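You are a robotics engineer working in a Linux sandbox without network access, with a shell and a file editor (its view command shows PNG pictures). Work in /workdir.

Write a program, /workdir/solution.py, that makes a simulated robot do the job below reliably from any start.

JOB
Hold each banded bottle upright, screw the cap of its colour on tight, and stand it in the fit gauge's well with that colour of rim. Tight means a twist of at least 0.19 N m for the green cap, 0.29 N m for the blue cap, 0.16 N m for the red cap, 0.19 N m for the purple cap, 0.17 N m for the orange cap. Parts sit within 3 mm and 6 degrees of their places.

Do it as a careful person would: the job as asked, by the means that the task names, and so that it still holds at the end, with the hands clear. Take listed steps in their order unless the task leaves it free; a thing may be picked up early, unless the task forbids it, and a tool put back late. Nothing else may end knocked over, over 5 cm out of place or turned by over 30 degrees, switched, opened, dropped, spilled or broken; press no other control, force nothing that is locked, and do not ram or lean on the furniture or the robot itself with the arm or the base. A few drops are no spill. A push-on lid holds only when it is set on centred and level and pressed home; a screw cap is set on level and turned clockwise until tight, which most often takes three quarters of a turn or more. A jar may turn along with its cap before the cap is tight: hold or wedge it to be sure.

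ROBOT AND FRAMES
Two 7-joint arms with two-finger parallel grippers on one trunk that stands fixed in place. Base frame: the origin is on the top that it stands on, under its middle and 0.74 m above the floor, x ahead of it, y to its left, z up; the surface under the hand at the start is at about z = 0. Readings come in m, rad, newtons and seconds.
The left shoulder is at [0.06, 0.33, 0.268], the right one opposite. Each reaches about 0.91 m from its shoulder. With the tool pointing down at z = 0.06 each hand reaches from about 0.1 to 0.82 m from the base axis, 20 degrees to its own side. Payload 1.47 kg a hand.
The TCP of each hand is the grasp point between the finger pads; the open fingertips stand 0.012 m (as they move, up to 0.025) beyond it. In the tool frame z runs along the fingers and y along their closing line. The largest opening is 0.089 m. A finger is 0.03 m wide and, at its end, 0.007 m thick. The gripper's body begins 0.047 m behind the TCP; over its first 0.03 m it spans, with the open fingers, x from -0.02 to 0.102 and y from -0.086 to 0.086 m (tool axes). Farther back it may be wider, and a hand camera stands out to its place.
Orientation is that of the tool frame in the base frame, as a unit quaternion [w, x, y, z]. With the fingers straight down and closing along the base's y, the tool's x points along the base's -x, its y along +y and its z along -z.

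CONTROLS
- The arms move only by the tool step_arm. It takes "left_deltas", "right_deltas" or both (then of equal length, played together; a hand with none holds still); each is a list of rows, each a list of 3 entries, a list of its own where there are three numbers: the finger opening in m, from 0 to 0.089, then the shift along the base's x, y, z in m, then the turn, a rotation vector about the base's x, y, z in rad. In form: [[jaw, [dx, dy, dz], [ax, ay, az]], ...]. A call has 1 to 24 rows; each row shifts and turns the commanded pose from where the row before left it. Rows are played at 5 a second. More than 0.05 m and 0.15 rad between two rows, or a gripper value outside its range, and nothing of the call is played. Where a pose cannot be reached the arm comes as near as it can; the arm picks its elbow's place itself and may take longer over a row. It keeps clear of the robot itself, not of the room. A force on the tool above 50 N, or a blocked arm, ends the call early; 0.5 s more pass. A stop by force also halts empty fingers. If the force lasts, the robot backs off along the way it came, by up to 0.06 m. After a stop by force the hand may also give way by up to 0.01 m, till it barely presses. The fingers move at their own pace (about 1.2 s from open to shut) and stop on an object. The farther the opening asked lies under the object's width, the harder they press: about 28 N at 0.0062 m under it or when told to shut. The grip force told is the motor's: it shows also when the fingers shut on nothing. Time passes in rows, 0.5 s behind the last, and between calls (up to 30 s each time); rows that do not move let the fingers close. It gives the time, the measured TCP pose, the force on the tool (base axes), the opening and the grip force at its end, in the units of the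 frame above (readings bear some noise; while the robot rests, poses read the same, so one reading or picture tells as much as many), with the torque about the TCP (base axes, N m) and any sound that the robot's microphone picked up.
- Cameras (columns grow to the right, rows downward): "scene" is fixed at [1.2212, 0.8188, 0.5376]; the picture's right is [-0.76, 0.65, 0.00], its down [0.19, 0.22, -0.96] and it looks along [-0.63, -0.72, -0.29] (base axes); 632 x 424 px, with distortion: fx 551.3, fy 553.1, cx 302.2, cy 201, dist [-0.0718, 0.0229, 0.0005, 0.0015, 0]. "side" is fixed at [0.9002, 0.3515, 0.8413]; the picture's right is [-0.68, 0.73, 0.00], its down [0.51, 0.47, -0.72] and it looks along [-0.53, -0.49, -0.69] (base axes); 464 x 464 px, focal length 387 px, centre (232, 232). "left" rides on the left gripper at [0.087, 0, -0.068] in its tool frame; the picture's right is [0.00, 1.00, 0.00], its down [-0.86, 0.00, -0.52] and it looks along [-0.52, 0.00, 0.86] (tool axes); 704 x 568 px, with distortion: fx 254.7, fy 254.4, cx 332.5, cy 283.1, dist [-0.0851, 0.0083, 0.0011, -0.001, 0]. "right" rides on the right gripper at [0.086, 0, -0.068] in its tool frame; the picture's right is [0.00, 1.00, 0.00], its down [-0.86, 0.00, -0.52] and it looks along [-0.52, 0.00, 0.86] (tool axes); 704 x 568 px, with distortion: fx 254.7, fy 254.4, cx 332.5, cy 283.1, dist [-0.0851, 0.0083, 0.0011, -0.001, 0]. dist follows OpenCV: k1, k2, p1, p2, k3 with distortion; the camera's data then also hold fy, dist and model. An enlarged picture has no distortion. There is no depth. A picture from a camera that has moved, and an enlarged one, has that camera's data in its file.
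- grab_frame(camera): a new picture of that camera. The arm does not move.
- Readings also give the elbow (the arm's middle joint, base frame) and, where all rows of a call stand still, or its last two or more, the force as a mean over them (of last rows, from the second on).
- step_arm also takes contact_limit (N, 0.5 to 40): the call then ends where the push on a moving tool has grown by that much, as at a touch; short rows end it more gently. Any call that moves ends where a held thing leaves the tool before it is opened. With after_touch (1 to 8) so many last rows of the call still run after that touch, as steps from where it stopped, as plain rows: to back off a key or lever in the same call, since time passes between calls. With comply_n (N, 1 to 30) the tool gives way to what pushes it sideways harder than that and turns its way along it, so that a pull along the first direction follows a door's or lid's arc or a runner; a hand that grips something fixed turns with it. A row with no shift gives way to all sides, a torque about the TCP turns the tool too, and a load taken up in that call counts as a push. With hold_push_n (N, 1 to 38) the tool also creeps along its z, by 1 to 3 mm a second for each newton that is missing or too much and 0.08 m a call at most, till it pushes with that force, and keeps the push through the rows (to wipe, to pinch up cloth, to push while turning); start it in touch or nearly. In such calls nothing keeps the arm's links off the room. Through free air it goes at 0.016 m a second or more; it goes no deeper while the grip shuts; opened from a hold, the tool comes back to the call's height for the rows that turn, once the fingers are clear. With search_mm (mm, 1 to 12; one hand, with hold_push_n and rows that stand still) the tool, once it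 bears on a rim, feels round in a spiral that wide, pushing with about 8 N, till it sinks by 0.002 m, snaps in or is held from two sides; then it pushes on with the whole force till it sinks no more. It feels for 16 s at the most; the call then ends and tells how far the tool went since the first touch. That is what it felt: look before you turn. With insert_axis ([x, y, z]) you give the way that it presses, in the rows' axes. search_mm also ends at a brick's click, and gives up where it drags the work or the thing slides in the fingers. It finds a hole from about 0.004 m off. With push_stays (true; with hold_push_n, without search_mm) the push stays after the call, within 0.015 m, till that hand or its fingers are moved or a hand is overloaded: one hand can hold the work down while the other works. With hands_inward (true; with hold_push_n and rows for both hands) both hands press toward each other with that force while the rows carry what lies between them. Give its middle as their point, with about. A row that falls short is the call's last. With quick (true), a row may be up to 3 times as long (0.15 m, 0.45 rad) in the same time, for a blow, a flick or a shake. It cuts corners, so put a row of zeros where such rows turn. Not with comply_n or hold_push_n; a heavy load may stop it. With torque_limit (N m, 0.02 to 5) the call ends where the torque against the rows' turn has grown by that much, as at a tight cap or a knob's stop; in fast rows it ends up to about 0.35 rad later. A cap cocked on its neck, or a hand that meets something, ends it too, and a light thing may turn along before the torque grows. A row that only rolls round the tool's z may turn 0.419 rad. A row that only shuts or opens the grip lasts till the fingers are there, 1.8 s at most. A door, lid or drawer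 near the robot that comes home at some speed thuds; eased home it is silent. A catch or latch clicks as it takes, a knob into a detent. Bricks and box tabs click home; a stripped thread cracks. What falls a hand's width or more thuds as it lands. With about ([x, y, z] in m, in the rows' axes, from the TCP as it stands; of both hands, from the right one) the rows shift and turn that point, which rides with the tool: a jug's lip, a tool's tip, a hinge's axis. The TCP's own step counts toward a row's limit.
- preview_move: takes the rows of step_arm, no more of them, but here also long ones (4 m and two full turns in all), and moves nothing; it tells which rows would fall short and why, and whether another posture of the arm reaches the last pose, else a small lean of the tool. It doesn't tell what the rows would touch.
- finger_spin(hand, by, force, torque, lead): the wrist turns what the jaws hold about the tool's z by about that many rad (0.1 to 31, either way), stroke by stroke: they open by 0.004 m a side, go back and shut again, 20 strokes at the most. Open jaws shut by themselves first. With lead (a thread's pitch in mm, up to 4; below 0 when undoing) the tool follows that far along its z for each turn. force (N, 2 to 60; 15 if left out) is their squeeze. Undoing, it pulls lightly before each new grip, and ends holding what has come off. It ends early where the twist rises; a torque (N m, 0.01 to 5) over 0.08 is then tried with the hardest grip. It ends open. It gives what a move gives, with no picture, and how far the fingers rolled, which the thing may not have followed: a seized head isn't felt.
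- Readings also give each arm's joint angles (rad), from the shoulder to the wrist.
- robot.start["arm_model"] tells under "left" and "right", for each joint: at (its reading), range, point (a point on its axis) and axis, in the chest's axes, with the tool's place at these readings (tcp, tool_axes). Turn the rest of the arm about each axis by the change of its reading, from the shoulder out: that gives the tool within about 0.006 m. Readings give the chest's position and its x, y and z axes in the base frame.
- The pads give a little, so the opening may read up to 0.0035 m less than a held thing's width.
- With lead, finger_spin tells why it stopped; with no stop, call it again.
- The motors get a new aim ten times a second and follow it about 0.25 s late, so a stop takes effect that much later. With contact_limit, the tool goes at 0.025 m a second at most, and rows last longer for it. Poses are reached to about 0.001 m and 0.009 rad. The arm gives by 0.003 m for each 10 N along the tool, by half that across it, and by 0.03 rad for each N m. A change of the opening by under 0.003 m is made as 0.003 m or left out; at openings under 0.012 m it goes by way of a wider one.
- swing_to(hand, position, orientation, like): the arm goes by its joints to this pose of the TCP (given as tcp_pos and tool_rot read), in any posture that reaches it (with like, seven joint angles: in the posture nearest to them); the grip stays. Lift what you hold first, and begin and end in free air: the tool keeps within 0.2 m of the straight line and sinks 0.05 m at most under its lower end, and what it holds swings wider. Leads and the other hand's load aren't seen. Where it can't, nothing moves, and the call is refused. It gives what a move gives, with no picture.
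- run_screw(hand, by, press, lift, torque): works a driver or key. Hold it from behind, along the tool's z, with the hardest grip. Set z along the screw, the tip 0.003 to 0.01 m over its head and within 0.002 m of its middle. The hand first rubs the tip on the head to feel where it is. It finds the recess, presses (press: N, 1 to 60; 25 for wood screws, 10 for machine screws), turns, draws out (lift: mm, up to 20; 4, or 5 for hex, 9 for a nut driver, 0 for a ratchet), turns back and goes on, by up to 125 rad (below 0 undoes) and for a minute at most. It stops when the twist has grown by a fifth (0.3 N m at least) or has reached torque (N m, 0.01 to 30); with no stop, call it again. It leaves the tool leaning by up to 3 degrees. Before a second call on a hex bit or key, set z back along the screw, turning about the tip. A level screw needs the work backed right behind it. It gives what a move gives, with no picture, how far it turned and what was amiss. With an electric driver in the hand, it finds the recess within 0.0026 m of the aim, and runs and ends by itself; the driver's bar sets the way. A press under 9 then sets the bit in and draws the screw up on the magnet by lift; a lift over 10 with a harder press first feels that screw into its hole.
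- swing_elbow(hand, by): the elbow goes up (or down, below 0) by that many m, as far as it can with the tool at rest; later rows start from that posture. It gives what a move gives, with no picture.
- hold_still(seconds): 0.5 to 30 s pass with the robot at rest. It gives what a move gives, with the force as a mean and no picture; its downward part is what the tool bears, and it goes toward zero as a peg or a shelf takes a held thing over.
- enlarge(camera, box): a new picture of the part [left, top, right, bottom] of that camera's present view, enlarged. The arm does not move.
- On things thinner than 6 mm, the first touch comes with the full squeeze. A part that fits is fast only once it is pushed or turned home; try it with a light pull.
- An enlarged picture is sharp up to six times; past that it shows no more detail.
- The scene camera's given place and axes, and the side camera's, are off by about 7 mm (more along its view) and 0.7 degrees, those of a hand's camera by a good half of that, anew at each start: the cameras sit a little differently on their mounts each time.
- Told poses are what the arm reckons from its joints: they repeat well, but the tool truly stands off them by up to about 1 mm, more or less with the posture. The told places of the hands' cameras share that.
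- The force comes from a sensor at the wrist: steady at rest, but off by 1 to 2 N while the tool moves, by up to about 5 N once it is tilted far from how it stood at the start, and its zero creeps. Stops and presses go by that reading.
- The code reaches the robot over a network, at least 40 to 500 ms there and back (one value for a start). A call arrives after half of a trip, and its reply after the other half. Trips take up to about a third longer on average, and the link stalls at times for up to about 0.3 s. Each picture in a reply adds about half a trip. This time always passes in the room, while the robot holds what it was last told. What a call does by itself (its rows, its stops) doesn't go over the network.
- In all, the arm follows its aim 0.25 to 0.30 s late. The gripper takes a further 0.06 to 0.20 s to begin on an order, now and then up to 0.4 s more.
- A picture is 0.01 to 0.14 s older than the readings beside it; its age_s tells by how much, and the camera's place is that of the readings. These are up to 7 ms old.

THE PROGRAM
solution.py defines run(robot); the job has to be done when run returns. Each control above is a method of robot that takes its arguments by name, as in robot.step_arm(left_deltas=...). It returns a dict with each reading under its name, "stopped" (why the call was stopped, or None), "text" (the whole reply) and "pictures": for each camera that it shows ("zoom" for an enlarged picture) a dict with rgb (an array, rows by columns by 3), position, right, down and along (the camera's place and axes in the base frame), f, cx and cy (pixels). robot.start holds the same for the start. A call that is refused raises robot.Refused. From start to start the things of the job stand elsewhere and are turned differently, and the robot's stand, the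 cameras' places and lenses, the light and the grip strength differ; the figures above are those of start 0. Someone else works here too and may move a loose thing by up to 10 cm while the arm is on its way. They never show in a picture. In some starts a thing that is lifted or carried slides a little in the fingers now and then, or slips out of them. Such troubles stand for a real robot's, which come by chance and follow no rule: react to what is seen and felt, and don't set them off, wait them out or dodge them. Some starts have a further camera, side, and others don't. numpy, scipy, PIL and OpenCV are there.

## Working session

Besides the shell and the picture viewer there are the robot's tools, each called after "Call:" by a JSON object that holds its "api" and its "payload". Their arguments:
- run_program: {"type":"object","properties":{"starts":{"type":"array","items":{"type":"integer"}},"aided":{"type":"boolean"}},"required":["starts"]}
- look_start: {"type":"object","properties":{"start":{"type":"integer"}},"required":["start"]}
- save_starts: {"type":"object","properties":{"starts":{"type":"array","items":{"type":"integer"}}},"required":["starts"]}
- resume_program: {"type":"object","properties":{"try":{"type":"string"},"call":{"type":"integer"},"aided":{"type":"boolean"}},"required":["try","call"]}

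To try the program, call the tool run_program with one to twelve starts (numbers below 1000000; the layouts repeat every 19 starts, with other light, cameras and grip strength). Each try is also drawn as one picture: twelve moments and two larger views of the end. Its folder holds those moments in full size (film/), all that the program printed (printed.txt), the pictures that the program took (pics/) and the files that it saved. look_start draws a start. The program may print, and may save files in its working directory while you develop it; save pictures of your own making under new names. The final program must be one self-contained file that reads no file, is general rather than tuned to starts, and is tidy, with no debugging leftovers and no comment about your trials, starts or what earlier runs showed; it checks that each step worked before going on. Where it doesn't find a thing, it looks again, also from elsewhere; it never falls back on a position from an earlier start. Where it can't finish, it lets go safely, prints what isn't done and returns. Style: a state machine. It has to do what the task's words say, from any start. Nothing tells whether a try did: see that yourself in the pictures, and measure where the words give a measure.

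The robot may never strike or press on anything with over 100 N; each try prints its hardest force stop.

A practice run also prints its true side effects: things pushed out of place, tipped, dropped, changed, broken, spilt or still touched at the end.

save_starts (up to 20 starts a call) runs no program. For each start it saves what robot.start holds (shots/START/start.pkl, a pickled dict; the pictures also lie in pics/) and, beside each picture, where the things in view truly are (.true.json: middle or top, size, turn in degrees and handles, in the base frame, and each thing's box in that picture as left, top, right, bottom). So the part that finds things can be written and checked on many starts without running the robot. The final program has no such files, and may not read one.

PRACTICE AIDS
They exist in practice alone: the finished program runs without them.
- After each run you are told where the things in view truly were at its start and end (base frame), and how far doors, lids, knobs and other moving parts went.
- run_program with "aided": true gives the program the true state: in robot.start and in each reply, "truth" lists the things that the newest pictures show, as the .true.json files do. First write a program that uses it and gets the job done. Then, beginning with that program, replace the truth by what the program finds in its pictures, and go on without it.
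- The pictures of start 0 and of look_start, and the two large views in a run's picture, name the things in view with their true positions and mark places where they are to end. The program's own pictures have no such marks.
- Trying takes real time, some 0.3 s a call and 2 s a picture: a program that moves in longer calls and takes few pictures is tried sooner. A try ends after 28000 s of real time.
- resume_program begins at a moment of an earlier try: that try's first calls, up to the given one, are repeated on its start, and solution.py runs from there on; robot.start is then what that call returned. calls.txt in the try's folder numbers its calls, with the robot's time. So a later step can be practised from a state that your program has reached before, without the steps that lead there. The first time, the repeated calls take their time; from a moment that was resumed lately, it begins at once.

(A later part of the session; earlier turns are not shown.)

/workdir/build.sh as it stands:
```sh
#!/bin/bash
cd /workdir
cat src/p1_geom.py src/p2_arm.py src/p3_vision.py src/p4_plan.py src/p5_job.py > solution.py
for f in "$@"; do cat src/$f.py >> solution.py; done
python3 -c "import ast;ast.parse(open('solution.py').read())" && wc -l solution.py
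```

```bash
cd /workdir && sed -n 1,300p src/p5_job.py
```

```text
class State(Enum):
    SURVEY = auto()
    CHOOSE = auto()
    FIND_BOTTLE = auto()
    TAKE_BOTTLE = auto()
    PLACE_VISE = auto()
    STAND_BOTTLE = auto()
    HOLD_BOTTLE = auto()
    FEEL_NECK = auto()
    FIND_CAP = auto()
    TAKE_CAP = auto()
    SET_CAP = auto()
    SCREW = auto()
    TIGHTEN = auto()
    TAKE_BACK = auto()
    STOW = auto()
    INSPECT = auto()
    RECOVER = auto()
    PUT_BACK = auto()
    GIVE_UP = auto()
    END = auto()


class Job:
    """The state machine: each state is the method of its name, which returns the next state or raises Trouble."""

    PATIENCE = 14       # troubles allowed for one bottle
    LOOKOUTS = (        # bearing and reach from the right shoulder, height, heading, tilt
        (45, 0.43, 0.33, 45, 0.15), (5, 0.45, 0.32, -25, 1.0), (-35, 0.45, 0.32, -5, 1.0),
        (15, 0.45, 0.33, 15, 0.4), (-20, 0.55, 0.33, -20, 0.5), (70, 0.42, 0.33, 70, 0.5), (-60, 0.4, 0.33, -60, 0.6))
    PARKED = np.array([2.4, -0.25, -2.65, 1.45, 0, 1.2, -2.4])     # the left arm's joints when it is out of the way
    STIFFNESS = 1400.0  # N for each m that the hand is off a held bottle's neck
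    DRAG = 0.04         # twist that the thread's friction takes, N m
    LEAST_TURN = 3.5    # a cap that bears after less than this is cocked, rad

    def __init__(self, robot):
        self.link, self.world = Link(robot), World()
        self.left, self.right = Arm(self.link, "left"), Arm(self.link, "right")
        self.plan = Planner(self.world, self.left, self.right)
        self.mounts = {"left": np.zeros(6), "right": np.zeros(6)}
        self.stand = self.vise_heading = None
        self.colour = None      # of the bottle in work
        self.mouth = None       # of that bottle, as felt on the stand
        self.turned = 0.0       # how far its cap has been screwed on
        self.load = None        # what the right hand carries
        self.twists, self.given_up = {}, set()
        self.failed, self.troubles = None, {colour: Counter() for colour in (None, *KINDS)}

    def run(self):
        state = State.SURVEY
        while state is not State.END:
            try:
                state = getattr(self, state.name.lower())()
            except Trouble as trouble:
                print(f"{state.name} ({self.colour or 'all'}): {trouble}")
                self.failed, self.plan.shunned = state, self.plan.shunned + self.plan.chosen
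                self.troubles[self.colour][state] += 1
                state = State.RECOVER if sum(self.troubles[self.colour].values()) < self.PATIENCE else State.GIVE_UP
        for colour in KINDS:
            if colour in self.world.stowed:
                print(f"{colour}: tightened to {self.twists[colour]:.2f} N m and standing in its well")
            elif colour in self.twists:
                print(f"NOT DONE: the {colour} bottle is capped but not in its well")
            else:
                print(f"NOT DONE: the {colour} bottle is neither capped tight nor in its well")

    # States

    def survey(self):
        """Finds the gauge, the caps, the bottles and the bare table. The first time it calibrates the right camera."""
        world, views = self.world, []
        self.right.set_jaws(NARROW)
        self.park_vise()
        for view in self.look_round():
            views.append(view)
            if len(views) >= 3 and self.find_all(views):
                break
        else:
            raise Trouble("the gauge, a cap or a bottle is nowhere to be seen")
        if world.loose_caps():
            over_caps = at_height(np.median(list(world.loose_caps().values()), axis=0), 0.15)
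            views += [self.look_down(over_caps, askew) for askew in (0.6, -2.0)]
        views += [self.look_down(self.over_gauge(0.23), askew) for askew in (-2.3, -0.8, 0.8, 2.3)]
        if world.room is None:
            calibrate(views, [(RIMS[colour], world.wells[colour]) for colour in RING_COLOURS]
                      + [(CAPS[colour], world.caps[colour]) for colour in KINDS])
        rough, wells = world.wells, measure_gauge(views[-4:], world.stowed)
        if wells is None or max(norm(wells[colour] - rough[colour]) for colour in KINDS) > 0.03:
            raise Trouble("the gauge is not where it was a moment ago")
        self.find_all(views)
        world.place_gauge(wells)
        world.room = bare_room(views, wells)
        return State.INSPECT if world.stowed else State.CHOOSE

    def choose(self):
        """The bottle nearest to the right shoulder is next: it is in the way of the others."""
        waiting = {colour: foot for colour, foot in self.world.loose_bottles().items() if colour not in self.given_up}
        if not waiting:
            return State.END
        if self.colour not in waiting:
            self.colour = min(waiting, key=lambda colour: norm(waiting[colour] - self.right.chain.shoulder))
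            self.plan.shunned = []
        return State.FIND_BOTTLE

    def find_bottle(self):
        self.hunt(self.world.bottles, BANDS[self.colour], self.sight_bottle)
        return State.TAKE_BOTTLE

    def take_bottle(self):
        right, foot = self.right, self.world.bottles[self.colour]
        self.reach_down(*self.plan.best_pose(self.plan.neck_poses(foot + KINDS[self.colour].height * UP), foot))
        right.set_jaws(0)
        if not (right.grips(NECK_RADIUS) or right.grips(CAP_RADIUS)):
            raise Trouble(f"the jaws did not find the neck (gap {right.gap:.4f})")
        self.load = Load(self.world.bottles, self.colour, bottle_balls(self.colour, foot), right)
        return State.STAND_BOTTLE

    def place_vise(self):
        """Chooses the stand and brings the left hand to wait beside it."""
        stand, heading = self.plan.choose_stand(self.colour)
        self.park_vise()
        position, axes = body_grip(stand, heading, self.plan.VISE_BACK)
        self.left.set_jaws(WIDE)
        self.stand, self.vise_heading = stand, heading
        for height in (0.15, 0.06):
            self.left.swing(self.plan.vise_posture(position + height * UP, axes))
        self.left.creep(position, axes)
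        return State.STAND_BOTTLE

    def stand_bottle(self):
        plan, load = self.plan, self.load
        if self.stand is None or not plan.stand_suits(self.colour, self.stand, self.vise_heading):
            return State.PLACE_VISE
        position, axes = plan.best_pose(plan.poses(self.stand, load.tilt, load.hang), load.origin)
        plan.approach(position, axes, load)
        view = self.look()
        self.track(view)
        self.watch_gauge(view)
        if not plan.stand_suits(self.colour, self.stand, self.vise_heading):
            raise Trouble("the stand is no longer free")
        self.set_down(position, axes)
        self.world.bottles[self.colour] = self.stand
        return State.HOLD_BOTTLE

    def hold_bottle(self):
        if BANDS[self.colour].search(self.look("left"), self.stand, 0.015)[1] < 0.45:
            raise Trouble("the bottle does not stand where it was put")
        self.left.creep(*body_grip(self.stand, self.vise_heading))
        self.left.set_jaws(0)
        if not self.left.grips(KINDS[self.colour].radius):
            raise Trouble(f"the left jaws did not find the bottle (gap {self.left.gap:.4f})")
        return State.FEEL_NECK

    def feel_neck(self):
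        """Pinches the neck from two sides, to learn where it is and whether its cap is on."""
        right, self.mouth = self.right, self.stand + KINDS[self.colour].height * UP
        for heading in (self.vise_heading + np.pi, self.vise_heading + np.pi / 2):
            self.reach_down(self.mouth + 0.007 * UP, tool_axes(heading))
            for _ in range(3):
                right.glide(self.mouth + 0.007 * UP, tool_axes(heading), within=0.001)
                off, capped = self.pinch(), right.grips(CAP_RADIUS)
                if not (capped or right.grips(NECK_RADIUS)):
                    raise Trouble(f"the neck is not where it should be (gap {right.gap:.4f})")
                right.set_jaws(NARROW)
                if off < 0.0015:
                    break
        if capped:
            self.world.capped.add(self.colour)
            return State.TAKE_BACK if self.colour in self.twists else State.SCREW
        self.world.capped.discard(self.colour)
        self.twists.pop(self.colour, None)
        return State.FIND_CAP

    def find_cap(self):
        self.hunt(self.world.caps, CAPS[self.colour], self.sight_cap)
        return State.TAKE_CAP

    def take_cap(self):
        right, foot = self.right, self.world.caps[self.colour]
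        position, axes = cap_grip(foot, *stance(right.axes))
        right.glide(position + 0.025 * UP, axes, within=0.001)
        if right.lower(right.position[2] - position[2], 4):
            if right.position[2] > position[2] + 0.006:
                raise Trouble("the hand met something over the cap")
            right.step(0.0015 * UP)
        right.set_jaws(0)
        if not right.grips(CAP_RADIUS):
            raise Trouble(f"the jaws did not find the cap (gap {right.gap:.4f})")
        self.load = Load(self.world.caps, self.colour, np.array([[*(foot + CAP_HEIGHT / 2 * UP), CAP_RADIUS]]), right)
        self.turned = 0.0
        return State.SET_CAP

    def set_cap(self):
        right, plan, load = self.right, self.plan, self.load
        poses = plan.poses(self.mouth, load.tilt, load.hang, prefer=right.bearing(self.mouth) + 2.6)
        on_rim, axes = plan.best_pose(poses, self.stand, rise=0.04)
        plan.travel(on_rim + 0.01 * UP, axes, load)
        self.check_load()
        right.glide(on_rim + 0.01 * UP, axes, within=0.001)
        if not right.lower(0.032, 4):
            raise Trouble("the cap did not touch the bottle")
        if on_rim[2] - right.position[2] < 0.006:
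            self.check_load()
            right.wiggle_in(5)
        if on_rim[2] - right.position[2] < 0.006:
            raise Trouble("the cap does not go over the neck")
        right.set_jaws(NARROW)
        self.load = None
        self.world.capped.add(self.colour)
        right.glide(self.mouth + 0.012 * UP, tool_axes(stance(axes)[0]))
        return State.SCREW

    def screw(self):
        """Turns the cap clockwise, stroke by stroke, till it bears."""
        for _ in range(3):
            self.regrip(-2.75)
            stopped = self.turn_cap(2.75 - self.right.joints[6], hold_push_n=4, torque_limit=0.07)
            if stopped and "torque" not in stopped:
                raise Trouble(f"the right arm {stopped}")
            if stopped:
                return State.TIGHTEN
        raise Trouble("the cap turns but does not bear")

    def tighten(self):
        """Turns on in small steps till the twist is well over what is asked."""
        right, tight = self.right, KINDS[self.colour].tight
        zero, held = self.regrip(-0.4), 0.0
        for count in range(24):
            self.turn_cap(0.05)
            twist = right.twist - zero
            if twist > 0.13 and self.turned < self.LEAST_TURN:
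                self.regrip(2.75)
                self.turn_cap(-self.turned - 1.0, hold_push_n=2)
                self.turned = 0.0
                raise Trouble("the cap bore too early and has been turned back")
            if twist > tight:
                right.step()
                held = max(held, (twist + right.twist - zero) / 2)
            if held > 1.25 * tight + self.DRAG:
                break
            if count == 8 and twist < 0.1:
                return State.SCREW
        if held < tight + self.DRAG:
            raise Trouble(f"the twist does not rise over {held:.2f} N m")
        self.twists[self.colour] = held
        return State.TAKE_BACK

    def take_back(self):
        """Takes the capped bottle from the vise, with a grip that will have room at its well."""
        right, plan, height = self.right, self.plan, KINDS[self.colour].height
        stowed_cap = self.world.wells[self.colour] + (height - CAP_SEAT) * UP
        tilt = stance(plan.best_pose(plan.cap_poses(stowed_cap), self.stand)[1])[1]
        if abs(tilt) > 0.01 or not right.holds():
            self.release()
            self.reach_down(*plan.best_pose(plan.cap_poses(self.mouth - CAP_SEAT * UP, [tilt]), self.stand, rise=0.1))
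            self.pinch()
        if not right.grips(CAP_RADIUS):
            raise Trouble(f"the jaws did not find the cap (gap {right.gap:.4f})")
        self.open_vise()
        foot = self.world.bottles[self.colour] = self.mouth - height * UP
        self.load = Load(self.world.bottles, self.colour, bottle_balls(self.colour, foot), right)
        return State.STOW

    def stow(self):
        right, plan, world, load = self.right, self.plan, self.world, self.load
        well = world.wells[self.colour]
        poses = plan.poses(well, load.tilt, load.hang, prefer=heading_of(gauge_pose(world.wells)[0] - well))
        position, axes = plan.best_pose(poses, load.origin)
        plan.approach(position, axes, load)
        self.check_gauge()
        right.creep(position + 0.065 * UP, axes)
        rims = [offset for colour, offset in self.check_gauge().items() if colour not in world.stowed]
        self.check_load()
        over_well = well + np.median(rims or [np.zeros(3)], axis=0) + 0.05 * UP
        for _ in range(2):
            right.glide(over_well - right.axes @ load.hang, axes, within=0.001)
        if not right.lower(0.058, 5):
            raise Trouble("the bottle did not touch the well's floor")
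        if right.position[2] - position[2] > 0.015:
            self.check_load()
            right.wiggle_in(7)
        if right.position[2] - position[2] > 0.015:
            raise Trouble("the bottle does not go into its well")
        world.stowed.add(self.colour)
        world.bottles[self.colour] = well
        self.release()
        return State.INSPECT

    def inspect(self):
        """Only the bottles that are seen in their wells count as stowed.

        The first look is from over the larger wells: there the blue cap shows against wood, not against the blue plate.
        """
        unseen, first = set(self.world.stowed), gauge_pose(self.world.wells)[1] + np.pi / 2
        for heading in first + np.array([0.0, 0.8, -0.8, np.pi]):
            point = self.over_gauge(0.3, 0.03 * heading_vector(heading))
            offsets = self.watch_gauge(self.look_down(point, heading - self.right.bearing(point)))
            unseen -= {colour for colour, offset in offsets.items() if norm(offset) < 0.006}
```

```bash
cd /workdir && sed -n 301,600p src/p5_job.py; cat src/dev_log.py src/dev_fault.py
```

```text
            if not unseen:
                return State.CHOOSE
        self.world.stowed -= unseen
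        raise Trouble(f"not seen in its well: {', '.join(sorted(unseen))}")

    def recover(self):
        """Goes on from what the hands hold. After a step's third failure all is put down and surveyed anew."""
        afresh = self.troubles[self.colour][self.failed] % 3 == 0
        if self.carries():
            if afresh:
                return State.STAND_BOTTLE if self.failed is State.STOW else State.PUT_BACK
            return self.failed
        if self.load is not None:
            self.note_fall()
        self.release()
        if afresh or self.failed is State.SURVEY or self.colour is None:
            return State.SURVEY
        if self.colour in self.world.stowed:
            return State.INSPECT
        if self.left.grips(KINDS[self.colour].radius):
            return State.FEEL_NECK
        self.open_vise()
        return State.FIND_BOTTLE

    def put_back(self):
        load = self.load
        position, axes = self.plan.best_pose(self.plan.poses(load.origin, load.tilt, load.hang), load.origin, rise=0.1)
        self.plan.approach(position, axes, load)
        self.set_down(position, axes)
        return State.SURVEY

    def give_up(self):
        """Leaves this bottle. What is carried goes back, or else down where the hand is; then both hands let go."""
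        self.given_up.add(self.colour)
        with suppress(Trouble):
            if self.carries():
                self.put_back()
        with suppress(Trouble):
            if self.carries():
                self.right.lower(self.right.position[2] - 0.02, 3)
        for let_go in (self.release, self.open_vise):
            with suppress(Trouble):
                let_go()
        return State.END if self.colour is None else State.CHOOSE

    # Looking

    def look(self, camera="right"):
        return View(self.link.call("grab_frame", camera=camera)["pictures"][camera], self.mounts[camera])

    def look_from(self, position, axes):
        self.plan.travel(position, axes)
        return self.look()

    def look_round(self, first=None):
        """Yields a picture from each lookout that can be reached, those near a given bearing first."""
        lookouts = sorted(self.LOOKOUTS, key=lambda at: 0 if first is None else abs(np.radians(at[0]) - first))
        for bearing, reach, height, heading, tilt in lookouts:
            position = at_height(self.right.chain.shoulder, height) + reach * heading_vector(np.radians(bearing))
            try:
                yield self.look_from(position, tool_axes(np.radians(heading), tilt))
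            except Trouble as trouble:
                print(f"a lookout is left out: {trouble}")

    def look_down(self, point, askew):
        poses = self.plan.poses(point, prefer=self.right.bearing(point) + askew)
        return self.look_from(*self.plan.best_pose(poses, rise=0))

    def over_gauge(self, height, shift=0.0):
        """The place over the gauge's middle, shifted, or the nearest to it where the arm has room."""
        shoulder = at_height(self.right.chain.shoulder, height)
        reach = at_height(gauge_pose(self.world.wells)[0] + shift, height) - shoulder
        return shoulder + reach * max(1.0, 0.3 / norm(reach))

    def find_all(self, views):
        """Takes the rough places of all things from the pictures, if they show them all."""
        world, wells = self.world, find_gauge(views, self.world.stowed)
        if wells is None:
            return False
        allowed = outside_box(TABLE_GRID, *gauge_pose(wells), GAUGE_HALF) > 0.012
        bottles = {colour: find_loose(BANDS[colour], views, TRAY_FLOOR / 2, allowed)
                   for colour in KINDS if colour not in world.stowed}
        if any(foot is None for foot in bottles.values()):
            return False
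        caps = {colour: find_loose(CAPS[colour], views, TRAY_FLOOR, allowed, [foot + KINDS[colour].band * UP])
                for colour, foot in bottles.items() if colour not in world.capped}
        if any(foot is None for foot in caps.values()):
            return False
        world.caps.update(caps)
        world.bottles.update(bottles)
        world.place_gauge(wells)
        return True

    def track(self, view):
        """Brings the places of the loose things up to date, as far as the picture shows them clearly."""
        world = self.world
        for things, loose, shapes in ((world.bottles, world.loose_bottles(), BANDS),
                                      (world.caps, world.loose_caps(), CAPS)):
            for colour, foot in loose.items():
                if norm((foot - view.position)[:2]) < 0.36 and not (self.load and self.load.origin is foot):
                    seen = shapes[colour].locate(view, foot, half=0.12, least=0.7)
                    if seen is not None and value_at(world.off_gauge(), seen) > 0.012:
                        things[colour] = seen

    def watch_gauge(self, view):
        """How far off their places the gauge's marks show, by colour. If it has moved, that is noted and raised."""
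        world = self.world
        seen = sight_wells([view], world.wells, world.stowed)
        offsets = {colour: seen[colour] - world.wells[colour] for colour in seen}
        if offsets and np.median([norm(offset) for offset in offsets.values()]) < 0.004:
            return offsets
        wells = measure_gauge([view], world.stowed)
        if wells is None:
            return {}
        world.place_gauge(wells)
        raise Trouble("the gauge is not where it was")

    def check_gauge(self):
        offsets = self.watch_gauge(self.look())
        if not offsets:
            raise Trouble("the gauge is not to be seen under the hand")
        return offsets

    def hunt(self, things, shape, closer_look):
        """Finds the bottle or cap in work from close by: where it was, else near there, else anywhere."""
        last = things[self.colour]
        allowed = span_to([foot for foot in self.world.bottles.values() if foot is not last]) > 0.03
        if things is self.world.caps:
            allowed &= self.world.off_gauge() > 0.012

        def guesses():
            if value_at(allowed, last):
                yield last
            for reach in (0.14, 2.0):
                for view in self.look_round(self.right.bearing(last)):
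                    guess = find_loose(shape, [view], TRAY_FLOOR / 2, allowed & (span_to([last]) < reach))
                    if guess is not None:
                        yield guess
                        allowed[span_to([guess]) < 0.02] = False

        for guess in guesses():
            things[self.colour] = guess
            foot = closer_look(guess)
            if foot is not None:
                things[self.colour] = foot
                return
        things[self.colour] = last
        raise Trouble("it is nowhere to be seen")

    def sight_bottle(self, foot):
        foot, tried = at_height(foot, max(TRAY_FLOOR / 2, self.world.footing(foot)[2] - TRAY_FLOOR / 2)), []
        for _ in range(2):
            view = self.look_from(*self.plan.best_pose(self.plan.view_poses(self.colour, foot, tried), rise=0))
            self.track(view)
            seen = BANDS[self.colour].locate(view, foot, 0.025)
            if seen is not None:
                return seen
            tried.append(view.position)
        return None

    def sight_cap(self, foot):
        foot = self.world.footing(foot)
        position, axes = self.plan.best_pose(self.plan.cap_poses(foot), foot)
        return CAPS[self.colour].locate(self.look_from(position + 0.06 * UP, axes), foot, 0.02)

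    # Hands

    def reach_down(self, position, axes):
        """Brings the open right hand down over a bottle's top."""
        self.plan.travel(position + 0.035 * UP, axes)
        self.right.glide(position + 0.035 * UP, axes, within=0.0015)
        if self.right.lower(self.right.position[2] - position[2], 4):
            raise Trouble("the hand met something over the neck")

    def set_down(self, position, axes):
        """Lowers the load from high over its place till it stands, and lets go of it."""
        self.right.creep(position + 0.02 * UP, axes)
        self.check_load()
        if not self.right.lower(0.03, 3):
            raise Trouble("what the hand carries did not touch the table")
        if self.right.position[2] - position[2] > 0.015:
            raise Trouble("something is in the way under the hand")
        self.release()

    def pinch(self):
        """Shuts the right jaws on the held bottle's top. The push on the wrist tells how far they were off its axis."""
        right = self.right
        place, force, across = right.position, right.force, right.axes[:, 1] * [1, 1, 0]
        right.set_jaws(0)
        off = np.clip((right.force - force) @ across / self.STIFFNESS, -0.004, 0.004)
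        self.mouth = self.mouth + across * ((place - self.mouth) @ across + off)
        return abs(off)

    def regrip(self, roll):
        """Takes the cap anew, on the neck's axis, with the wrist at that angle; returns the twist's zero."""
        right = self.right
        right.set_jaws(0.051)
        right.glide(self.mouth + 0.012 * UP)
        right.step(turn=(right.joints[6] - roll) * UP, turn_pace=0.4)
        axes = tool_axes(stance(right.axes)[0])
        right.glide(self.mouth + 0.012 * UP, axes, within=0.001)
        zero = right.twist
        if self.pinch() > 0.001:
            right.glide(self.mouth + 0.012 * UP, axes)
        if not right.grips(CAP_RADIUS):
            raise Trouble(f"the cap is not on the neck (gap {right.gap:.4f})")
        return zero

    def turn_cap(self, angle, **options):
        """Turns the gripped cap clockwise; returns why it stopped early, or None."""
        first = self.right.joints[6]
        stopped = self.right.step(turn=-angle * UP, turn_pace=0.15, **options)
        self.turned += self.right.joints[6] - first
        return stopped

    def carries(self):
        return self.load is not None and self.right.holds()

    def check_load(self):
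        if not self.carries():
            raise Trouble("what the hand carried is gone")

    def note_fall(self):
        """What has slipped out is first looked for under the hand; a bottle over its well, in there."""
        world, well = self.world, self.world.wells[self.colour]
        place = world.footing(self.right.position + self.right.axes @ self.load.hang)
        if self.failed is State.STOW and norm(place - well) < 0.02:
            place = well
            world.stowed.add(self.colour)
        self.load.things[self.colour] = place

    def release(self):
        right, self.load = self.right, None
        right.set_jaws(max(NARROW, min(WIDE, right.gap + 0.008)) if right.holds() else NARROW)
        if right.position[2] < 0.22:
            right.rise(0.05)

    def open_vise(self):
        if self.stand is not None:
            self.left.set_jaws(WIDE)
            self.left.creep(*body_grip(self.stand, self.vise_heading, self.plan.VISE_BACK))

    def park_vise(self):
        """Takes the left arm away from the work, once the right one is out of its way."""
        left, right = self.left, self.right
        self.open_vise()
        if right.bearing(right.position) > 0.4:
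            aside = at_height(right.chain.shoulder, 0.34) + 0.45 * heading_vector(0.0)
            self.plan.approach(*self.plan.best_pose(self.plan.poses(aside, stance(right.axes)[1]), rise=0), self.load)
        if self.stand is not None:
            left.rise(0.15)
            left.swing(self.PARKED)
            self.stand = None
        elif norm(left.position - left.chain.forward(self.PARKED)[0]) > 0.03:
            left.glide(at_height(left.position, max(0.3, left.position[2])))
            left.swing(np.array([-0.4, 0.2, 0, 1.5, 0, 1.3, -2.4]))
            left.swing(self.PARKED, stride=4)


def run(robot):
    Job(robot).run()


# ---- development logging (not part of the final program)
np.set_printoptions(precision=4,suppress=True,linewidth=220)
TRUTH={}; LOG=open('log.txt','w'); N=[0]
def log(*a): print(*a,file=LOG,flush=True)
_call=Link.call
def _logged(self,control,**a):
    r=_call(self,control,**a); N[0]+=1
    for t in r.get('truth',[]) or []: TRUTH[t['name']]=t
    R=self.readings; h='left' if 'left_deltas' in a or a.get('hand')=='left' else 'right'
    ex=[l[:160] for l in r['text'].split('\n') if l and not l.startswith(('left_','right_','chest','time','right joints','left joints','stopped'))]
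    if control in('grab_frame','enlarge'): log(f'  {N[0]} pic',a['camera'])
    else: log(f"  {N[0]} [{R['time']:.0f}] {control[:5]} {h[0]}",*(np.array(R[h+k]) for k in('_tcp_pos','_wrist_force')),'Tz',R[h+'_wrist_torque'][2],'gap',R[h+'_finger_gap'],'j7 %.2f'%R[h+'_joint angles'][6],{k:v for k,v in a.items() if k not in('left_deltas','right_deltas','hand','position','orientation','like')} or '',(r.get('stopped') or '')[:110],ex or '')
    return r
Link.call=_logged
def _wrap(name):
    f=getattr(Job,name)
    def g(self):
        log(f'== {name} {self.colour}')
        try: return f(self)
        except Trouble as t:
            log('!! TROUBLE',t); print(f'   at call {N[0]}')
            for cam in('scene','right','left'): self.link.call('grab_frame',camera=cam)
            for n in(f'{self.colour} cap',f'{self.colour} banded bottle'): log('!!  ',TRUTH.get(n))
            raise
        finally:
            c=self.colour
            if c and name in('find_bottle','find_cap','feel_neck'):
                n=c+(' cap' if name=='find_cap' else ' banded bottle'); b={'find_cap':self.world.caps.get(c),'find_bottle':self.world.bottles.get(c),'feel_neck':self.mouth}[name]
                log('   belief',b,'truth',TRUTH.get(n,{}).get('centre'))
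            if name=='survey': log('   stand',self.stand,self.vise_heading,self.mounts['right'],self.world.bottles,self.world.caps,self.world.wells)
    setattr(Job,name,g)
for _s in State:
    if _s is not State.END: _wrap(_s.name.lower())


# ---- development fault injection (not part of the final program)
import os,json
def _layout(job):
    p=np.array(job.link.robot.start['right_tcp_pos'])
    return min(LAYOUTS,key=lambda k:norm(p-LAYOUTS[k]))
COUNT=Counter()
def _inject(name):
    f=getattr(Job,name)
    def g(self):
        fault=FAULTS.get(_layout(self),''); COUNT[name]+=1; n=COUNT[name]; k=len(self.world.stowed); w=self.world
        def once(tag):
            COUNT[tag]+=1; return COUNT[tag]==1
        if fault=='gauge' and (name,k) in(('stand_bottle',1),('stow',2),('stow',4),('inspect',4),('stow',0)) and once((name,k)):
            d=heading_vector(n*2.0+k)*.08; w.place_gauge({c:p+d for c,p in w.wells.items()}); print('inject gauge',name,k,d)
        if fault=='setcap' and name=='set_cap' and k==2 and COUNT['x']<3: COUNT['x']+=1; raise Trouble('injected')
        if fault=='stow' and name=='stow' and k==1 and COUNT['x']<3: COUNT['x']+=1; raise Trouble('injected')
        if fault=='stow' and name=='stand_bottle' and k==3 and COUNT['y']<3: COUNT['y']+=1; raise Trouble('injected')
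        if fault=='stow' and name=='tighten': self.LEAST_TURN=20 if k==4 and once('c') else 3.5
        if fault=='tilt' and name=='find_cap':
            t=[.35,-.35,.6,-.6,.35][k]; cp=Planner.cap_poses
            self.plan.cap_poses=lambda foot,tilts=None: cp(self.plan,foot,[t])
        if fault=='tilt' and name=='take_back':
            t=[.6,-.6,.35,-.35,.6][k]; cp=Planner.cap_poses
            self.plan.cap_poses=lambda foot,tilts=None: cp(self.plan,foot,tilts or [t])
        if fault=='dropcap' and name=='set_cap' and k in(0,1,2) and once((name,k)):
            self.right.rise([.01,.04,.12][k]); self.right.set_jaws(.05); self.right.set_jaws(0); print('inject drop',k)
        if fault=='dropbottle' and name=='stand_bottle' and k in(1,2,3) and once((name,k)):
            self.right.rise([0,.01,.03,.08][k]); self.right.set_jaws(.05); self.right.rise(.04); self.right.set_jaws(0); print('inject drop',k)
        return f(self)
    setattr(Job,name,g)
for _s in State:
    if _s is not State.END: _inject(_s.name.lower())
LAYOUTS={0: [0.432, -0.301, 0.298], 1: [0.457, -0.462, 0.335], 2: [0.412, -0.351, 0.259], 3: [0.337, -0.317, 0.358], 4: [0.386, -0.376, 0.292], 5: [0.423, -0.46, 0.262], 6: [0.26, -0.676, 0.276], 7: [0.442, -0.497, 0.282], 8: [0.46, -0.41, 0.287], 9: [0.388, -0.339, 0.331], 10: [0.307, -0.476, 0.263], 11: [0.434, -0.471, 0.268], 12: [0.379, -0.517, 0.349], 13: [0.429, -0.475, 0.275], 14: [0.36, -0.29, 0.332], 15: [0.232, -0.692, 0.291], 16: [0.366, -0.362, 0.34], 17: [0.416, -0.362, 0.28], 18: [0.354, -0.298, 0.324]}
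FAULTS={0:'gauge',1:'setcap',2:'stow',3:'tilt',4:'dropcap',6:'dropbottle',12:'gauge',13:'setcap'}
```

```bash
cd /workdir && ./build.sh dev_log
```

```text
1480 solution.py
```

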